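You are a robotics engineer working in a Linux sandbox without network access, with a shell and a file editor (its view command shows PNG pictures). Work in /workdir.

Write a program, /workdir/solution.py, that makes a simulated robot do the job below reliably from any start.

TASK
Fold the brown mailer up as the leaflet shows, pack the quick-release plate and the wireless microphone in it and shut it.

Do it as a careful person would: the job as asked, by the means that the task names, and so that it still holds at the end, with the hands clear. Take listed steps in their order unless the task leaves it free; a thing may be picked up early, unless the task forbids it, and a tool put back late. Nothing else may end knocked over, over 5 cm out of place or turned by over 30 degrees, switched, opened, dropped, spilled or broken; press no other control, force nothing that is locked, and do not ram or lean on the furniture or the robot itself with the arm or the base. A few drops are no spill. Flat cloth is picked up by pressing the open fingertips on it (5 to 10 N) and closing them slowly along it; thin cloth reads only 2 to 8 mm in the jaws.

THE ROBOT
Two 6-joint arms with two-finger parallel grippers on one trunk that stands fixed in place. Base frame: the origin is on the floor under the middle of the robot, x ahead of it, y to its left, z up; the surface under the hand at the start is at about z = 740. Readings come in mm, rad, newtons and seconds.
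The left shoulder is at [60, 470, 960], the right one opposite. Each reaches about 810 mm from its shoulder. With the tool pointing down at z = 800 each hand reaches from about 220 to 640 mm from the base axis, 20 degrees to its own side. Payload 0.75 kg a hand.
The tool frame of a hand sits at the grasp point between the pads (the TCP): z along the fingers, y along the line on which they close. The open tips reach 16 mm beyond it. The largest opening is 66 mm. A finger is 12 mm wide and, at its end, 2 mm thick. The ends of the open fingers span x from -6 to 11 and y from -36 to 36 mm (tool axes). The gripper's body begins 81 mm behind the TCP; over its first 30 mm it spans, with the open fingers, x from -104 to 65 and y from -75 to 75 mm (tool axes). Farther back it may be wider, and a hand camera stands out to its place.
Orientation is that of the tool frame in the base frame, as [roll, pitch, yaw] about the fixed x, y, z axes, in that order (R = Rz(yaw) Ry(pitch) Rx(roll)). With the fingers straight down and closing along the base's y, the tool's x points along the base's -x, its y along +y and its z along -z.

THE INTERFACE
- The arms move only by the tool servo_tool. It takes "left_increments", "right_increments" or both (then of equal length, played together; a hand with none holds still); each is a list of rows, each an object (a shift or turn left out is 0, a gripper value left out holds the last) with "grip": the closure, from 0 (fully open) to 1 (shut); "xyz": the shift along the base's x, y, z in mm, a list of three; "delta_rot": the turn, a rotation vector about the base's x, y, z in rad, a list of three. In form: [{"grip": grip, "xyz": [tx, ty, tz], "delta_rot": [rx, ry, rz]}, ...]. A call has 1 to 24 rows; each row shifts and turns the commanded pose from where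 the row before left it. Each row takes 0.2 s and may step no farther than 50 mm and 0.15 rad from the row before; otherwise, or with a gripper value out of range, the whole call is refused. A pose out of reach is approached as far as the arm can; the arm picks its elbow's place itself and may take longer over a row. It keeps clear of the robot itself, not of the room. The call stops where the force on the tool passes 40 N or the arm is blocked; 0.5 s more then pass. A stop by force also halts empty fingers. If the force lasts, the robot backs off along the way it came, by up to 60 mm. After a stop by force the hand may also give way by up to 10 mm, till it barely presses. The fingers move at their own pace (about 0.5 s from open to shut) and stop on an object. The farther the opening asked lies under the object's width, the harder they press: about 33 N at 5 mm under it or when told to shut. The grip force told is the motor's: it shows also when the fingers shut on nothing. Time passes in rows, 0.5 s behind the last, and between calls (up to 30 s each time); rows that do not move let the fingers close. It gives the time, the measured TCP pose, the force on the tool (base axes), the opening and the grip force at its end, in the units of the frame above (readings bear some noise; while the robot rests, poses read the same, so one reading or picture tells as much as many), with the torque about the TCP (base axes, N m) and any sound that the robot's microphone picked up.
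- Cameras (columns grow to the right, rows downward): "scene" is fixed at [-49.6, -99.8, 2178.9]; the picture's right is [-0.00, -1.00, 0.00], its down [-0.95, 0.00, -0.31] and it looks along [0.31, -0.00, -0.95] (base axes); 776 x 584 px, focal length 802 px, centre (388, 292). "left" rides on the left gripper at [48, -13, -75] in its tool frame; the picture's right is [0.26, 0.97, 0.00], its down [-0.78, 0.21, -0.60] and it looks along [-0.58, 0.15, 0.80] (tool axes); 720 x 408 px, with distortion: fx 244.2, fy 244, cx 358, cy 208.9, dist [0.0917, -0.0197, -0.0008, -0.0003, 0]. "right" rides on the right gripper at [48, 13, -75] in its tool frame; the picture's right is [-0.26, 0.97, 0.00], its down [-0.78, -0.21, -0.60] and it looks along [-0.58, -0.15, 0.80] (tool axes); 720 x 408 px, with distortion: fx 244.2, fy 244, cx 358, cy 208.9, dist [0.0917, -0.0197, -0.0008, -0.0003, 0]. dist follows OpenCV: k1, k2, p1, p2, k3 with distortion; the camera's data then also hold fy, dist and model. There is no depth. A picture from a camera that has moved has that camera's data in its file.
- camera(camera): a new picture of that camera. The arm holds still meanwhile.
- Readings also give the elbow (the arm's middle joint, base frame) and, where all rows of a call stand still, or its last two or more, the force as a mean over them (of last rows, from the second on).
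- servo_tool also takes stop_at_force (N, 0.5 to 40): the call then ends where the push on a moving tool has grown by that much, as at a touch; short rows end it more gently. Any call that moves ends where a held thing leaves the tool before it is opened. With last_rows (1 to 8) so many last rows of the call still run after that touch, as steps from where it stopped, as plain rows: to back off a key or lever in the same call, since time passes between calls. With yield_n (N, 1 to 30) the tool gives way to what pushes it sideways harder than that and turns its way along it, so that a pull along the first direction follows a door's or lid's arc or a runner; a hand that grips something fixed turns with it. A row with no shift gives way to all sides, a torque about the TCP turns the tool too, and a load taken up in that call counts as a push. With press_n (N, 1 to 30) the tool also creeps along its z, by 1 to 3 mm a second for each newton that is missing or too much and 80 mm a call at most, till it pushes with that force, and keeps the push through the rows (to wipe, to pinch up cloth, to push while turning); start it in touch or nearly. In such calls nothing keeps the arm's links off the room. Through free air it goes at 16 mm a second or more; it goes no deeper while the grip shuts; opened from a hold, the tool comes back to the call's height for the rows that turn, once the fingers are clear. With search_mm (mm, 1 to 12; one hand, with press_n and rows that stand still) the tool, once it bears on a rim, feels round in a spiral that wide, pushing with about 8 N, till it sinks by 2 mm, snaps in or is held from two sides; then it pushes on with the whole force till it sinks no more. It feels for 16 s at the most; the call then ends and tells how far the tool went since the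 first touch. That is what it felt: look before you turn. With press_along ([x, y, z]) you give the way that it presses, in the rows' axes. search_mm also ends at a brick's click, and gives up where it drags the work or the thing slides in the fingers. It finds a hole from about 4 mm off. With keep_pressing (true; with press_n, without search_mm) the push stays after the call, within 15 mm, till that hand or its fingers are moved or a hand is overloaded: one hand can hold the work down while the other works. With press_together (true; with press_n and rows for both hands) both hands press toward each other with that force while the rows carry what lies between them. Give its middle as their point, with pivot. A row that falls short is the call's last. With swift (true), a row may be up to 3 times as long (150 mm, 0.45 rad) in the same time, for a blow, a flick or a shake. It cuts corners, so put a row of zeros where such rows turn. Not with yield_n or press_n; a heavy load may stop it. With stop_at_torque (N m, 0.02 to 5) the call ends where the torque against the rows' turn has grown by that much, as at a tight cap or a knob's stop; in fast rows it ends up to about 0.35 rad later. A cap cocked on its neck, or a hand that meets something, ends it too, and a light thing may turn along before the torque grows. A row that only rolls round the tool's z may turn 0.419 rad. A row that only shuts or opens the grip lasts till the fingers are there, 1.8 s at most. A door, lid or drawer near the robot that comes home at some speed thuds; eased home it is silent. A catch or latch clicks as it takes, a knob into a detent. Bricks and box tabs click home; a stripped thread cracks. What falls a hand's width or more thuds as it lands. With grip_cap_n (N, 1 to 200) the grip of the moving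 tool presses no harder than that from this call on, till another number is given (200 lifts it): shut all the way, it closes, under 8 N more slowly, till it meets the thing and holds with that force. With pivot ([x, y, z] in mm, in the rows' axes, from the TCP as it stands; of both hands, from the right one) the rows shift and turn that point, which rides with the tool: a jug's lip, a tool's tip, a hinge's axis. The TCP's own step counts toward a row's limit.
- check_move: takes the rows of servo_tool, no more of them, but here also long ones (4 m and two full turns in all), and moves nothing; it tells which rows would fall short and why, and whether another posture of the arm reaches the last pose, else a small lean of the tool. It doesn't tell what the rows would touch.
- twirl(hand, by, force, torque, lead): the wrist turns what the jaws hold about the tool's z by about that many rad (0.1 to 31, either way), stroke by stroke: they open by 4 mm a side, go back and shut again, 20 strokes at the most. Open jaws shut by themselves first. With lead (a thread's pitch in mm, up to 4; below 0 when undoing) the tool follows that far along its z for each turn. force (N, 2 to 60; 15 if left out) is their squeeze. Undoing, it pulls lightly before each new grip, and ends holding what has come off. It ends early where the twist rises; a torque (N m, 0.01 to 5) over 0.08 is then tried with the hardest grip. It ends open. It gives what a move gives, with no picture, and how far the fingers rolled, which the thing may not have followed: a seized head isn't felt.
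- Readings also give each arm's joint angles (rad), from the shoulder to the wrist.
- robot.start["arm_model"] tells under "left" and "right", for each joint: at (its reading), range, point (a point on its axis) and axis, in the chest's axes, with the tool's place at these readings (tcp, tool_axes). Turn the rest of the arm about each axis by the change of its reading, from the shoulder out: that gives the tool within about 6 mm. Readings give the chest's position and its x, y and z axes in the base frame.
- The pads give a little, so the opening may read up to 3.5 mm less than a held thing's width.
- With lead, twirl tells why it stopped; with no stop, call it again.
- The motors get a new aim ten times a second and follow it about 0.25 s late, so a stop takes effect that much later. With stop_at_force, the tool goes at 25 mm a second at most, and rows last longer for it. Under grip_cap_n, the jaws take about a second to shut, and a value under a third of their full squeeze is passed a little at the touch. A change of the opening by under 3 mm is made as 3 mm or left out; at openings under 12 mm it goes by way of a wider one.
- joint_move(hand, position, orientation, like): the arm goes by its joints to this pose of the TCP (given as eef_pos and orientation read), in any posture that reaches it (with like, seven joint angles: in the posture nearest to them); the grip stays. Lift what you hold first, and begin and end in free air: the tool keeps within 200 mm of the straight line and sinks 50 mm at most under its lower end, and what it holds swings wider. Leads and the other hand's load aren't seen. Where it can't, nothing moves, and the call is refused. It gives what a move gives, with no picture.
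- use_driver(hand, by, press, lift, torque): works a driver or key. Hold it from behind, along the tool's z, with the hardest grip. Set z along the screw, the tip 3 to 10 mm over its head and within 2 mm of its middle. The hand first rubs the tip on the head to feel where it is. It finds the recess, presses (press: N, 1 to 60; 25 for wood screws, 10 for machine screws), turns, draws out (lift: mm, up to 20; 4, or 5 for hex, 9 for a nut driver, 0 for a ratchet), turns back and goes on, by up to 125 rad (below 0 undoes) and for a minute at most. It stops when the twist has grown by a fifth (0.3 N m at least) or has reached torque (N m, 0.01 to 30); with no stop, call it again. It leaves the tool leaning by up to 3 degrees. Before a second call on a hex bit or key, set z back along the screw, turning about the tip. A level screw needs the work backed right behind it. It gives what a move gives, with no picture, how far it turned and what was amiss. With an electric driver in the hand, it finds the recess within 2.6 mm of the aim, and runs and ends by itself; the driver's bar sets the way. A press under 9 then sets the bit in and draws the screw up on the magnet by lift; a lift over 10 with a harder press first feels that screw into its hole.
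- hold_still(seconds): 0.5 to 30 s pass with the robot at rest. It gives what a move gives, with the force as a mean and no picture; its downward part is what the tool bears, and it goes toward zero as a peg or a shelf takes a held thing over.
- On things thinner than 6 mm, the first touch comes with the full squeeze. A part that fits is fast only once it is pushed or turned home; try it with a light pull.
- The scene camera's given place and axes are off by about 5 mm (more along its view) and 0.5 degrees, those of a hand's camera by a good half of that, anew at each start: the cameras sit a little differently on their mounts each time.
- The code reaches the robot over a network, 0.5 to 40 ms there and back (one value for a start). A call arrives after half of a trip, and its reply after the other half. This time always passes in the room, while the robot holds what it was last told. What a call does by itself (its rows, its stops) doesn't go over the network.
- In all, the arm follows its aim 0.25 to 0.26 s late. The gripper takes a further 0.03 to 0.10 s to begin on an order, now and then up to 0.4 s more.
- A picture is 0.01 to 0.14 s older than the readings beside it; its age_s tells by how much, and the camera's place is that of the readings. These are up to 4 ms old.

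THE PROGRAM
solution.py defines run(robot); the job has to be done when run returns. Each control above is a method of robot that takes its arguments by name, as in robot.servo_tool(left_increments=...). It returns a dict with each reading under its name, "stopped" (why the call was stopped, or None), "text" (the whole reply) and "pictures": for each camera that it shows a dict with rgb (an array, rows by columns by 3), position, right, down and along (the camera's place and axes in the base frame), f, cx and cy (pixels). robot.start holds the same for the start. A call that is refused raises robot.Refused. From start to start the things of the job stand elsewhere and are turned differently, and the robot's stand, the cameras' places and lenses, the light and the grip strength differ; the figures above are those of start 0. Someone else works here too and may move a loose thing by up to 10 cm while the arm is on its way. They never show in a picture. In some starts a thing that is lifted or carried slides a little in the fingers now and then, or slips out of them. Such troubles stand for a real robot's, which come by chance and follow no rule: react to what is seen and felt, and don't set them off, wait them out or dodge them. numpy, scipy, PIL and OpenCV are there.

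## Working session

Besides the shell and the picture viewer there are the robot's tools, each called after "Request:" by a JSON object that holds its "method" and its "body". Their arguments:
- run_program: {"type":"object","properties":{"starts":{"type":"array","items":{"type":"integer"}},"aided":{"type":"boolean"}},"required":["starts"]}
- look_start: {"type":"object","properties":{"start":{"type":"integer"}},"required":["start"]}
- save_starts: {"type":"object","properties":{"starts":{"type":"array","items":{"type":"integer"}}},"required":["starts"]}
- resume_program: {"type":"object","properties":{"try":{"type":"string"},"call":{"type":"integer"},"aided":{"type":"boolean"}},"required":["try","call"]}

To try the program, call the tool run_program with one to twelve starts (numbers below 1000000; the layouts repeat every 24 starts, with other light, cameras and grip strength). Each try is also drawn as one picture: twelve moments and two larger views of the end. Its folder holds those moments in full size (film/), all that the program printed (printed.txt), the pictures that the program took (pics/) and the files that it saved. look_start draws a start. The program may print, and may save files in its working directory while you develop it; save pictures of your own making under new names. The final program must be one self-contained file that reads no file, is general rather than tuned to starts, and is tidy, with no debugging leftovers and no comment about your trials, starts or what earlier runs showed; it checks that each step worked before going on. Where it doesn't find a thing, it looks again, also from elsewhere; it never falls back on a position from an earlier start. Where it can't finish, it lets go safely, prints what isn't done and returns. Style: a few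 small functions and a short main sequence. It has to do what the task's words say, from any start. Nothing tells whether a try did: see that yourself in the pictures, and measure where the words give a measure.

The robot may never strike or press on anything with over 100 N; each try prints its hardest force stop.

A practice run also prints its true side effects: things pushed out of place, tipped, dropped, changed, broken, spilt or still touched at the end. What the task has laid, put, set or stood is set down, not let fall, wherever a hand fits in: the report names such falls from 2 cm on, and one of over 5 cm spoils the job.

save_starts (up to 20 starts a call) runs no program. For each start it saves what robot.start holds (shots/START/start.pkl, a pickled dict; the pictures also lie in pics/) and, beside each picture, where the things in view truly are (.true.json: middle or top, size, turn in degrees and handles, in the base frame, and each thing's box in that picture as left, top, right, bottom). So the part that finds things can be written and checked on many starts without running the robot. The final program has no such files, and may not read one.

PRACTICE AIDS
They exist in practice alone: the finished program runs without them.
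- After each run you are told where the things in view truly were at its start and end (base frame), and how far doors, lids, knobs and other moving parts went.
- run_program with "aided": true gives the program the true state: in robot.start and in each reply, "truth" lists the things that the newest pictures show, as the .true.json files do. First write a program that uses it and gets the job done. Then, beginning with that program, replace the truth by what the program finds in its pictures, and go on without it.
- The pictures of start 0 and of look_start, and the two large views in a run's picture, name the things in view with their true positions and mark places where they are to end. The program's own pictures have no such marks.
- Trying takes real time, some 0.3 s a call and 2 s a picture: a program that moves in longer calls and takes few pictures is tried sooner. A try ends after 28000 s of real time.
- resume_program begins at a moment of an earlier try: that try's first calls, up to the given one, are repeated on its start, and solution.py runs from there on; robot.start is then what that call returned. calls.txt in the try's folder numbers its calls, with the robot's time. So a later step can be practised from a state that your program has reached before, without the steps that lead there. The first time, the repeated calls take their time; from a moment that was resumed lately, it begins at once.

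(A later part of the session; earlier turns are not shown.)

```bash
cd /workdir && cat src/a_base.py src/b_arm.py src/f_main.py
```

```text
"""Folds a one-piece card mailer, packs a quick-release plate and a microphone in it and shuts it.

The flat blank serves as the target on which arms and cameras are calibrated. After that a jointed
model of the mailer is fitted to the edges in the pictures, to aim each fold and to check it.
Lengths are in mm and forces in N; folds and tool leans are in degrees, joints and yaws in rad.
"""
from collections import namedtuple
from contextlib import suppress
from functools import partial
from itertools import accumulate, product

import cv2
import numpy as np
from scipy.linalg import block_diag
from scipy.ndimage import gaussian_filter1d
from scipy.optimize import least_squares
from scipy.spatial.transform import Rotation

HANDS = ("left", "right")
SIDE = {"left": 1, "right": -1}
TABLE = 740.0
JAWS = 66.0
X, Y, Z = np.eye(3)
NONE = np.zeros(3)


class Snag(Exception):
    """Something did not go as it should."""


def unit(v):
    return np.asarray(v, float) / np.linalg.norm(v, axis=-1, keepdims=True)


def cos(degrees):
    return np.cos(np.radians(degrees))


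def sin(degrees):
    return np.sin(np.radians(degrees))


def blend(a, b, t):
    return a + (b - a) * t


def wrap(angle, period=2 * np.pi):
    return (angle + period / 2) % period - period / 2


def rotation(vector):
    return cv2.Rodrigues(np.asarray(vector, float))[0]


def turn(axis, degrees):
    return rotation(axis * np.radians(degrees))


def turn_between(a, b):
    return Rotation.from_matrix(b @ a.T).as_rotvec()


def tool_axes(pointing, closing):
    z = unit(pointing)
    y = unit(closing - z * (closing @ z))
    return np.c_[np.cross(y, z), y, z]


# ---------------------------------------------------------------- arms

Pose = namedtuple("Pose", "place axes gap push", defaults=(JAWS, NONE))

JOINTS = [0, 1, 3, 4, 5, 6]
WRIST = 200.0
COMPLIANCE = np.array([7, 2.8, 3.3, 10, 11, 10]) * 1e-6
SAG = np.array([0, 2.8, 1.4, 0, 0, 0]) * 1e-3
FRICTION = np.array([3.7, 2.6, 3.2, 3.5, 5, 3.5]) * 1e-3
MASSES = np.array([0, 0.8, 0.35, 0.4, 0.1, 0.85])
ZEROS, FLEX, SHIFT, LEAN, LENS_SHIFT, LENS_TURN = (slice(*s) for s in ((0, 6), (6, 10), (10, 13), (13, 15), (15, 18), (18, 21)))


def read_pose(reply, hand):
    return np.array(reply[hand + "_eef_pos"]), Rotation.from_euler("xyz", reply[hand + "_orientation"]).as_matrix()


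def camera_axes(picture):
    return np.c_[picture["right"], picture["down"], picture["along"]]


def between(a, b, t):
    axes = rotation(t * turn_between(a.axes, b.axes)) @ a.axes
    return Pose(blend(a.place, b.place, t), axes, blend(a.gap, b.gap, t), blend(a.push, b.push, t))


def gravity_torques(points, axes, tool):
    centres = np.r_[(points[:5] + points[1:]) / 2, [points[4] + tool @ [-15, 0, 110]]]
    moments = np.cumsum((MASSES[:, None] * centres)[::-1], axis=0)[::-1]
    levers = moments - np.cumsum(MASSES[::-1])[::-1, None] * points
    return 9.81e-3 * (axes[:, 1] * levers[:, 0] - axes[:, 0] * levers[:, 1])


class Arm:
    """One arm: its kinematics as read, its calibrated errors and what it was last told."""

    sizes = np.repeat([0.04, 0.004, 0.015, 6, 0.01, 3, 0.005], [6, 2, 2, 3, 2, 3, 3])

    def __init__(self, hand, start):
        model, chest = start["arm_model"][hand], np.array(start["chest position"])
        self.zero, axes, points, self.limits = (np.array(model[key])[JOINTS] for key in ("at", "axis", "point", "range"))
        self.axes, self.points = unit(axes), points + chest
        self.tool = np.array(model["tcp"]) + chest, Rotation.from_matrix(np.array(model["tool_axes"]).T).as_matrix()
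        self.twists = np.zeros((6, 4, 4))
        self.twists[:, :3, :3] = np.cross(np.eye(3), self.axes[:, None])
        self.twists[:, :3, 3] = np.cross(self.points, self.axes)
        self.told = place, tool = read_pose(start, hand)
        picture = start["pictures"][hand]
        self.lens = (picture["position"] - place) @ tool, tool.T @ camera_axes(picture)
        self.errors = np.zeros(len(self.sizes))
        self.rise = 0.0
        self.rest_at(np.array(start[hand + "_joint angles"])[JOINTS], JAWS)

    def rest_at(self, q, gap, way=0):
        self.q = self.bent = q
        self.way = np.zeros(6) + way
        self.goal = Pose(*self.tool_pose(q), gap)

    def forward(self, q):
        """The tool's place and axes and the joints' points and axes, as the motors tell them."""
        a = (q - self.zero)[:, None, None]
        steps = np.eye(4) + np.sin(a) * self.twists + (1 - np.cos(a)) * (self.twists @ self.twists)
        links = np.array(list(accumulate(steps, np.matmul)))
        turns, shifts = links[:, :3, :3], links[:, :3, 3]
        points = np.einsum("nij,nj->ni", turns, self.points) + shifts
        return turns[5] @ self.tool[0] + shifts[5], turns[5] @ self.tool[1], points, np.einsum("nij,nj->ni", turns, self.axes)

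    def inverse(self, place, tool, q):
        """The readings nearest to q for a pose as read, and by how much they miss it."""
        for _ in range(60):
            p, r, points, axes = self.forward(q)
            miss = np.r_[place - p, WRIST * turn_between(r, tool)]
            if np.abs(miss).max() < 0.02:
                break
            jacobian = np.c_[np.cross(axes, p - points), WRIST * axes]
            step = np.linalg.solve(jacobian @ jacobian.T + 25 * np.eye(6), jacobian @ miss)
            q = np.clip(q + step * min(1, 0.4 / np.abs(step).max()), *self.limits.T)
        return q, np.abs(miss).max()

    def corrected(self, q, errors):
        _, tool, points, axes = self.forward(q)
        flex = errors[FLEX] * gravity_torques(points, axes, tool)[1:5]
        place, tool, points, _ = self.forward(q + errors[ZEROS] + np.r_[0, flex, 0])
        lean = rotation(np.r_[errors[LEAN], 0])
        return lean @ (place - points[1]) + points[1] + errors[SHIFT], lean @ tool

    def tool_pose(self, q):
        place, tool = self.corrected(q, self.errors)
        return place - self.rise * Z, tool

    def camera_pose(self, q, errors):
        place, tool = self.corrected(q, errors)
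        return place + tool @ (self.lens[0] + errors[LENS_SHIFT]), tool @ rotation(errors[LENS_TURN]) @ self.lens[1]

    def solve(self, pose, q):
        """The readings nearest to q at which the tool truly has this pose, and by how much they miss it."""
        for _ in range(3):
            (place, tool), (p, r, _, _) = self.tool_pose(q), self.forward(q)
            q, miss = self.inverse(p + pose.place - place, pose.axes @ tool.T @ r, q)
        return q, miss

    def loads(self, q):
        _, tool, points, axes = self.forward(q)
        return np.r_[1, gravity_torques(points, axes, tool)[1:3], 1, 1, 1]

    def command(self, pose):
        """The joint command that reaches the pose and pushes as asked, in spite of sag and friction."""
        self.goal, self.q = pose, self.solve(pose, self.q)[0]
        place, tool, points, axes = self.forward(self.q)
        bent = self.q + COMPLIANCE * (np.cross(axes, place + 12 * tool[:, 2] - points) @ pose.push)
        self.way, self.bent = np.clip(self.way + (bent - self.bent) / 0.002, -1, 1), bent
        return bent + (self.way * FRICTION - SAG) * self.loads(self.q)

    def row(self, command, gap):
        place, tool = self.forward(command)[:2]
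        shift, spin = place - self.told[0], turn_between(self.told[1], tool)
        shift, spin = shift / max(1, np.linalg.norm(shift) / 49), spin / max(1, np.linalg.norm(spin) / 0.149)
        self.told = self.told[0] + shift, rotation(spin) @ self.told[1]
        return {"xyz": shift.tolist(), "delta_rot": spin.tolist(), "grip": float(np.clip(1 - gap / JAWS, 0, 1))}

    def rows_to(self, pose, step, squeeze):
        goal, norm = self.goal, np.linalg.norm
        return int(np.ceil(max(1, norm(pose.place - goal.place) / step, norm(turn_between(goal.axes, pose.axes)) / 0.1,
                               abs(pose.gap - goal.gap) / squeeze, norm(pose.push - goal.push) / 8)))

    def room(self, path, q):
        """How far the joints stay from their limits and from the stretched wrist along a path."""
        least = 0.5
        for (a, b), t in product(zip(path, path[1:]), (1 / 3, 2 / 3, 1)):
            q, miss = self.inverse(*between(a, b, t)[:2], q)
            least = min(least, abs(q[4]) - 0.1, (q - self.limits[:, 0]).min(), (self.limits[:, 1] - q).min())
            if miss > 1:
                return least - 1
        return least

    def posture(self, path):
        """The readings at the first pose of a path that leave most room for the rest of it."""
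        seeds = (np.r_[self.q[:3], wrist] for wrist in product((-1.5, 1.5), (1, -1), (-2, 0, 2)))
        found = {tuple(q.round(1)): q for q, miss in (self.solve(path[0], seed) for seed in seeds) if miss < 1}
        if not found:
            raise Snag("a pose is out of reach")
        return max(found.values(), key=lambda q: self.room(path, q) - 0.02 * np.abs(q - self.q).sum())


def standby(hand, pose):
    """The pose with the wrist drawn back to where the tool may swing freely."""
    return Pose(np.array([340, 340 * SIDE[hand], 1090]) + WRIST * pose.axes[:, 2], pose.axes, pose.gap)


class Rig:
    """Moves both arms. Paths are given as {hand: [Pose, ...]}."""

    def __init__(self, robot):
        self.robot, self.reply = robot, robot.start
        self.arms = {hand: Arm(hand, robot.start) for hand in HANDS}
        self.post = Post(robot.start["pictures"]["scene"])
        self.working, self.heard, self.certainty = set(), "", None

    def reading(self, hand):
        return self.arms[hand].inverse(*read_pose(self.reply, hand), np.array(self.reply[hand + "_joint angles"])[JOINTS])[0]

    def offset(self, hand):
        """How far the tool stands from where it should be."""
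        arm = self.arms[hand]
        return arm.tool_pose(self.reading(hand))[0] - arm.goal.place

    def width(self, hand):
        return self.reply[hand + "_width"]

    def take_in(self, reply):
        """Keeps the readings of a move and returns why it ended early, if it did."""
        self.reply = reply
        self.heard += reply.get("heard") or ""
        return reply.get("stopped") or next((key for key in reply if "reach" in key), None)

    def halt(self, reason):
        for hand, arm in self.arms.items():
            arm.told = read_pose(self.reply, hand)
            arm.rest_at(self.reading(hand), arm.goal.gap)
        raise Snag(reason)

    def order(self, hand, command):
        arm = self.arms[hand]
        place, tool = arm.forward(command)[:2]
        stop = self.take_in(self.robot.joint_move(hand=hand, position=place.tolist(), like=np.insert(command, 2, 0).tolist(),
                                                  orientation=Rotation.from_matrix(tool).as_euler("xyz").tolist()))
        arm.told = place, tool
        if stop:
            self.halt(stop)

    def swing(self, hand, q, halvings=2):
        """Goes by the joints, in halves if the whole way is refused."""
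        arm = self.arms[hand]
        try:
            self.order(hand, q)
        except self.robot.Refused as refusal:
            if not halvings:
                raise Snag(f"the {hand} arm finds no way") from refusal
            self.swing(hand, (arm.q + q) / 2, halvings - 1)
            self.swing(hand, q, halvings - 1)
        else:
            arm.rest_at(q, arm.goal.gap, np.sign(q - arm.q))

    def move(self, paths, step=12, squeeze=JAWS, cap=None):
        """Leads the hands along their paths together, by at most `step` and `squeeze` mm a row."""
        rows = {hand: [] for hand in paths}
        for poses in zip(*paths.values()):
            count = max(self.arms[hand].rows_to(pose, step, squeeze) for hand, pose in zip(paths, poses))
            for hand, pose in zip(paths, poses):
                arm = self.arms[hand]
                steps = [between(arm.goal, pose, (k + 1) / count) for k in range(count)]
                rows[hand] += [(arm.command(p), p.gap) for p in steps]
        while any(rows.values()):
            done = self.play({hand: part[:24] for hand, part in rows.items()}, {"grip_cap_n": cap} if cap else {})
            rows = {hand: part[done:] for hand, part in rows.items()}

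    def play(self, rows, options):
        """Sends one call and returns how many of its rows were run."""
        increments = {hand + "_increments": [self.arms[hand].row(*row) for row in part] for hand, part in rows.items()}
        stop = self.take_in(self.robot.servo_tool(**increments, **options))
        if not stop:
            return 24
        if "left the tool" not in stop:
            self.halt(stop)
        done = int(stop.split("row ")[1].split()[0].strip(":"))
        with suppress(self.robot.Refused):
            for hand, part in rows.items():
                self.order(hand, part[done - 1][0])
            return done
        self.halt(stop)

    def enter(self, paths):
        """Brings hands from standby to the first poses of their paths."""
        for hand, path in paths.items():
            self.swing(hand, self.arms[hand].posture([standby(hand, path[0])] + path))
        self.working.update(paths)
        self.move({hand: path[:1] for hand, path in paths.items()}, step=40)

    def rest(self, hands=HANDS):
        ends = {hand: standby(hand, self.arms[hand].goal) for hand in HANDS if hand in hands}
        self.move({hand: [end, end._replace(gap=JAWS)] for hand, end in ends.items()}, step=40)
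        self.working -= set(ends)

    def withdraw(self):
        """Lets go and draws the working hands back to standby, in several goes if they are caught."""
        for _, hand in product(range(3), HANDS):
            if hand in self.working:
                place, axes = self.arms[hand].goal[:2]
                loose = Pose(place, axes, min(JAWS, self.width(hand) + 20))
                with suppress(Snag):
                    self.move({hand: [loose, loose, loose._replace(place=place - 60 * axes[:, 2] + 40 * Z)]}, step=16, cap=200)
                    self.rest(hand)

    def pinch(self, paths):
        """Shuts the jaws at the given poses and makes sure that card is between them."""
        self.move({hand: 3 * path for hand, path in paths.items()}, squeeze=10)
        if min(map(self.width, paths)) < 0.8:
            raise Snag("the jaws have missed the card")

    def touch(self, paths):
        """Feels for what lies at the ends of the paths, and corrects the arms' heights by it."""
        self.move({hand: path[:-1] for hand, path in paths.items()})
        for _ in range(3):
            self.move({hand: [path[-1]._replace(place=path[-1].place - 3 * Z)] for hand, path in paths.items()}, step=8)
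            heights = {hand: np.clip(self.offset(hand)[2] - 3, -4, 4) for hand in paths}
            for hand, height in heights.items():
                arm = self.arms[hand]
                arm.rise += height
                arm.goal = arm.goal._replace(place=arm.goal.place - height * Z)
            if min(heights.values()) > -2:
                return


# ---------------------------------------------------------------- the job

def steps(items):
    """The job as rows of what is to be done, the function that does it and its further arguments."""
    return [("find the things", survey, items),
            *((f"set {items[hand].name} aside", shift_item, park, items, hand) for hand in HANDS),
            ("lay the blank straight", line_up),
            *((f"raise the {wall} wall", raise_wall, wall) for wall in ("back", "front")),
            *((f"fold in the {hand} ears", fold, partial(fold_ears, hand=hand), {f"{hand} {wall} ear": 85 for wall in WALLS})
              for hand in ("right", "left")),
            ("lift the inner walls", fold, pry_inner_walls, both_sides("inner", 22)),
            *((f"roll up and lock the {hand} side", lock_side, hand) for hand in ("right", "left")),
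            *((f"pack {items[hand].name}", shift_item, pack, items, hand) for hand in HANDS),
            ("fold the tuck flap", fold, fold_tuck, {"tuck": 53}),
            ("fold the lid's wings", fold, fold_wings, both_sides("wing", 42)),
            ("lead the wings into the box", fold, lower_lid, {"lid": 34, **both_sides("wing", 86)}),
            ("shut the lid", shut_lid)]


def run(robot):
    rig, (box, items) = Rig(robot), make_things()
    todo = steps(items)
    try:
        while todo:
            _, step, *arguments = todo[0]
            step(rig, box, *arguments)
            todo.pop(0)
    except (Snag, robot.Refused) as trouble:
        rig.withdraw()
        print(f"Stopped: {trouble}. Not done: {'; '.join(row[0] for row in todo)}.")
    else:
        print("The mailer is folded, packed and shut.")
```

```bash
cd /workdir && cat dev/hook.py dev/var.py dev/tru.py mk.sh ed.py; ls runs | tail -30
```

```text
import pickle,copy,traceback,time
class Spy:
    def __init__(s,robot): s.robot=robot; s.n=0; s.start=robot.start; s.Refused=robot.Refused; s.T={}; s.pic=0; s.t=0
    def __getattr__(s,k):
        def g(**a):
            s.n+=1; r=getattr(s.robot,k)(**a); s.t=r.get('time',s.t)
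            if k=='camera': s.T.update({t['name']:t for t in r.get('truth',[])}); s.pic+=1
            else: s.T={}if k=='servo_tool' else s.T
            if r.get('stopped') or r.get('heard'): log('   !',s.n,(r.get('stopped') or '')[:70],r.get('heard') or '')
            return r
        return g
LOG=open('log.txt','w'); REC=[]; TOUCH=[]; ST=dict(G=np.zeros(3),step='')
def log(*a): print(*a,file=LOG,flush=True)
def state(rig): return dict(errors={h:a.errors.copy() for h,a in rig.arms.items()},rise={h:a.rise for h,a in rig.arms.items()},post=rig.post.errors.copy(),certainty=rig.certainty)
_View=View
class View(_View):
    def __init__(s,rig,camera):
        super().__init__(rig,camera); s.rec=dict(camera=camera,q={h:a.q for h,a in rig.arms.items()},pic=rig.robot.pic)
def record(kind,views,thing,**k):
    REC.append(dict(kind=kind,step=ST['step'],views=[v.rec for v in views],name=thing.name,pose=thing.pose.copy(),folds=dict(thing.folds),T=dict(RIG.robot.T),G=ST['G'].copy(),**state(RIG),**k)); pickle.dump(REC,open('rec.pkl','wb'))
_track=track
def track(views,box,*a,**k):
    record('track',views,box,args=copy.deepcopy(a)); t=time.process_time(); r=_track(views,box,*a,**k); t=time.process_time()-t; T=RIG.robot.T; p=true_pose(T) if T else None
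    if p is None: log('  look %.2f'%r,box.pose.round(2),fstr(box.folds)); return r
    F=true_folds(T); g=gauged(ST['G'],p); b=T.get('brown mailer',{})
    log('  look %.2f %.1fs'%(r,t),'at (%.0f %.0f %.1f)'%(*p[:2],np.degrees(p[2])),'tilt%s'%b['tilt'] if b.get('tilt') else '','err',perr(box.pose,g),fstr(F,box.folds))
    if FALLBACK:
        if np.abs([*(box.pose-g)[:2],150*wrap((box.pose-g)[2])]).max()>(4 if ST.get('cal') else 10): box.pose[:]=g; log('   pose from truth')
        for n,v in F.items():
            if abs(box.folds[n]-v)>8: box.folds[n]=v
    return r
_calibrate=calibrate
def calibrate(rig,views,blank):
    record('cal',views,blank); t=time.process_time(); r=_calibrate(rig,views,blank); p=true_pose(rig.robot.T) if rig.robot.T else None
    if p is not None: ST['G']=gauge(blank.pose,p)
    ST['cal']=len(views)>15; log('  cal',len(r),'/',len(views),'gauge',perr(ST['G'],NONE),'%.0fs'%(time.process_time()-t)); return r
def item_err(item):
    t=RIG.robot.T.get(item.name[4:].replace('micro','wireless micro'))
    return 'at %s err '%t['centre']+perr(item.pose,gauged(ST['G'],np.r_[t['centre'][:2],np.radians(t['yaw'])]),np.pi) if t else ''
_locate=locate
def locate(views,item,*a):
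    record('locate',views,item,args=copy.deepcopy(a)); r=_locate(views,item,*a); log('  locate',item.name[4:9],'%.2f'%r,item_err(item)); item_fallback(item); return r
def item_fallback(item):
    t=RIG.robot.T.get(item.name[4:].replace('micro','wireless micro'))
    if t and FALLBACK:
        p=gauged(ST['G'],np.r_[t['centre'][:2],np.radians(t['yaw'])])
        if np.linalg.norm((p-item.pose)[:2])>8: item.pose[:2]=p[:2]; item.pose[2]+=wrap(p[2]-item.pose[2],np.pi); log('   item from truth')
_fit=fit
def fit(views,thing,*a):
    if sys._getframe(1).f_code.co_name in('peer','pack'): record(sys._getframe(1).f_code.co_name,views,thing)
    return _fit(views,thing,*a)
_agreement=agreement
def agreement(view,item):
    r=_agreement(view,item); ST.setdefault('ag',[]).append('%.2f'%r); return r
def logged(f):
    def g(rig,*a):
        try: return f(rig,*a)
        finally:
            item=[x for x in a if isinstance(x,Thing)][-1]; ag=ST.pop('ag',[])
            if ag: log('  '+f.__name__,*ag,item_err(item))
    g.__name__=f.__name__; return g
peer=logged(peer); pack=logged(pack)
_attempt=attempt
def attempt(rig,action,*a):
    def g(rig,*a):
        try: return action(rig,*a)
        except Snag as e: log('  SNAG',getattr(action,'__name__','')  ,str(e)[:90]); raise
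    return _attempt(rig,g,*a)
_touch=Rig.touch
def touch(s,paths):
    b={h:s.arms[h].rise for h in paths}; _touch(s,paths); TOUCH.append((ST['step'],{h:(s.reading(h),paths[h][-1].place[2]) for h in paths})); pickle.dump(TOUCH,open('touch.pkl','wb')); log('   touch',*['%.1f(%+.1f)'%(s.arms[h].rise,s.arms[h].rise-b[h]) for h in paths])
Rig.touch=touch
def who(n):
    f=sys._getframe(n)
    return (f.f_back if f.f_code.co_name in('go','carry') else f).f_code.co_name
_move=Rig.move
def move(s,paths,*a,depth=1,**k):
    if depth==1 and 'split' in WATCH and who(2) in WATCH:
        for poses in zip(*paths.values()): move(s,{h:[p] for h,p in zip(paths,poses)},*a,depth=2,**k)
        return
    try: return _move(s,paths,*a,**k)
    finally:
        w=who(depth+1)
        if w not in('enter','rest','touch','peer'):
            extra=''
            if ST['step'] in WATCH or w in WATCH:
                r=s.robot.camera(camera='scene'); T=s.robot.T; b=T.get('brown mailer',{}); extra=f"{b.get('centre')} {b.get('yaw')} {b.get('tilt') or ''} "+fstr(true_folds(T))
            log('    .',s.robot.n,w,*[f"{h[0]}{np.round(s.offset(h)).astype(int).tolist()}{'w%.1f'%s.width(h) if abs(s.width(h)-s.arms[h].goal.gap)>1 or w=='pinch' else ''}".replace(' ','') for h in paths],extra)
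import sys
Rig.move=move
def run(robot):
    global RIG
    box,items=make_things(); spy=Spy(robot); first=0
    if CK:
        def gap(c):
            n=pickle.load(open('/workdir/runs/'+c,'rb'))['n']; L=[l.split() for l in open('/workdir/runs/'+c.split('/')[0]+'/log.txt') if l[0] in '#E']
            return min(abs(float(l[-1])-robot.start['time']) for l in L if int(l[-3])==n)
        ck=min(CK.split(','),key=gap); log('from',ck,gap(ck)); D=pickle.load(open('/workdir/runs/'+ck,'rb')); spy.start=D['start']; RIG=rig=Rig(spy); rig.reply=robot.start; spy.n=D['n']; ST.update(D['ST']); first=D['i']+1; rig.certainty=D['certainty']; rig.post.errors=D['post']
        for h,a in rig.arms.items(): a.__dict__.update(D['arms'][h]); a.goal=Pose(*a.goal)
        for t,(p,f) in zip([box,*items.values()],D['things']): t.pose[:]=p; t.folds.update(f)
    else: RIG=rig=Rig(spy)
    start=dict(spy.start,pictures={c:dict(p,rgb=None) for c,p in spy.start['pictures'].items()}); pickle.dump(start,open('start.pkl','wb'))
    for i,(name,(_,step,*args)) in enumerate(zip('survey parkL parkR line back front earsR earsL inner lockR lockL packL packR tuck wings lower shut'.split(),steps(items))):
        if i<first: continue
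        ST['step']=name; log('#',name,'call',spy.n,'t',spy.t)
        try: step(rig,box,*args)
        except Exception as e: log('FAIL',name,traceback.format_exc() if not isinstance(e,Snag) else e); print('FAIL',name,str(e)[:80]); rig.withdraw(); spy.camera(camera='scene'); log(fstr(true_folds(spy.T))); return
        pickle.dump(dict(start=start,n=spy.n,i=i,ST=ST,certainty=rig.certainty,post=rig.post.errors,arms={h:dict(a.__dict__,goal=tuple(a.goal)) for h,a in rig.arms.items()},things=[(t.pose,t.folds) for t in [box,*items.values()]]),open(name+'.pkl','wb'))
        if name in STOP.split(): break
    log('END call',spy.n,'t',spy.t)
def roll_over(rig, box, hand):
    def go(*stages, **pace):
        rig.move(box.paths(hand, *(on_side(*stage) for stage in stages)), **pace)
    k=(int(abs(rig.robot.start['left_eef_pos'][0])*10)+(hand=='left'))%3; target,force=((None,22),(81,24),(79,26))[k]; log('  variant',hand,target,force)
    go((84, 88, 30, 0, 3, 205), (91, 79, 15, 0, 4, 205), (91, 79, 15, 44, 4, 205), step=6, squeeze=4)
    z=79
    for _ in range(3 if target else 0):
        excess=z+rig.offset(hand)[2]-target
        if excess<0.7: break
        z-=excess; go((91+.7*(79-z),z,15,44,4,205),step=2)
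    log('  tip z %.1f aim %.1f'%(z+rig.offset(hand)[2],z))
    drop=(84-target)/2 if target else 0
    go((88+drop, 77-drop, 15, 44, 14, 220), (84+drop, 73-drop, 12, 44, force, 228), step=2.5)
    go((80, 68, 8, 44, 18, 232), (72, 58, 4, 40, 11, 245), (67, 45, 0, 36, 7, 260), (68, 32, 0, 34, 4), (69, 21, 0, 33, 2), step=5)
TN={'front':'front wall','back':'back wall','lid':'lid','tuck':'tuck flap'}; SH={'front':'F','back':'B','lid':'L','tuck':'T'}
for _h in HANDS:
    for _a,_b,_c in (('front ear','front ear','fe'),('back ear','back ear','be'),('wing','lid wing','w'),('outer','outer wall','o'),('top','wall top','t'),('inner','inner wall','i')): TN[f'{_h} {_a}']=f'{_h} {_b}'; SH[f'{_h} {_a}']=_h[0]+_c
def true_folds(T): return {n:T['brown mailer '+m]['now'] for n,m in TN.items() if 'brown mailer '+m in T}
def true_pose(T):
    piv={'back wall':(0,61.5),'front wall':(0,-61.5),'left outer wall':(-98.2,0),'right outer wall':(98.2,0)}; A=[];B=[]; F=true_folds(T)
    for k,v in piv.items():
        if 'brown mailer '+k in T: A.append(complex(*v)); B.append(complex(*T['brown mailer '+k]['pivot'][:2]))
    for h,s in SIDE.items():
        if abs(F.get(h+' outer',9))<1:
            for k,u in (('wall top',161.3),('inner wall',168)):
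                if f'brown mailer {h} {k}' in T: A.append(-s*u); B.append(complex(*T[f'brown mailer {h} {k}']['pivot'][:2]))
    if 'brown mailer' in T: A.append(0); B.append(complex(*T['brown mailer']['centre'][:2]))
    if len(A)<2: return None
    A=np.array(A);B=np.array(B); r=np.sum((B-B.mean())*np.conj(A-A.mean())); r/=abs(r); c=B.mean()-r*A.mean()
    return np.array([c.real,c.imag,np.angle(r)])
def gauged(G,p): return np.r_[rotation(G[2]*Z)[:2,:2]@(p[:2]-[350,0])+[350,0]+G[:2],p[2]+G[2]]
def gauge(est,p):
    a=wrap(est[2]-p[2]); return np.r_[est[:2]-gauged(np.r_[0,0,a],p)[:2],a]
def perr(a,b,per=2*np.pi): return '[%.1f %.1f %.1f]'%(*(a-b)[:2],np.degrees(wrap((a-b)[2],per)))
def fstr(F,est=None): return ' '.join(f"{SH[n]}{v:.0f}"+(f"({est[n]:.0f})" if est and abs(est[n]-v)>3.5 else '') for n,v in F.items() if abs(v)>.5 or est and abs(est[n])>3.5)
# usage: mk.sh STOP [CK] [WATCH steps]
(cat src/[a-f]_*.py dev/tru.py $VAR dev/hook.py; echo "FALLBACK=${FB:-True}; STOP='$1'; CK='$2'; WATCH='$3'.split()") > solution.py; python3 -c "import solution"
def sub(f,a,b):
    s=open(f).read(); assert s.count(a)==1,(f,a,s.count(a)); open(f,'w').write(s.replace(a,b))
def cut(f,a,b,new):
    s=open(f).read(); i=s.index(a); j=s.index(b,i) if b else len(s); open(f,'w').write(s[:i]+new+s[j:])
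A,B,C,D,E,F,H=['/workdir/'+f for f in('src/a_base.py','src/b_arm.py','src/c_things.py','src/d_see.py','src/e_steps.py','src/f_main.py','dev/hook.py')]
070_start56
070_start57
070_start58
070_start59
070_start61
070_start68
071_start48
071_start49
071_start50
071_start51
071_start54
071_start55
071_start56
071_start57
071_start58
071_start59
071_start61
071_start68
072_start49
072_start51
072_start55
072_start56
072_start57
072_start58
072_start60
072_start61
072_start62
072_start63
072_start64
072_start68
```

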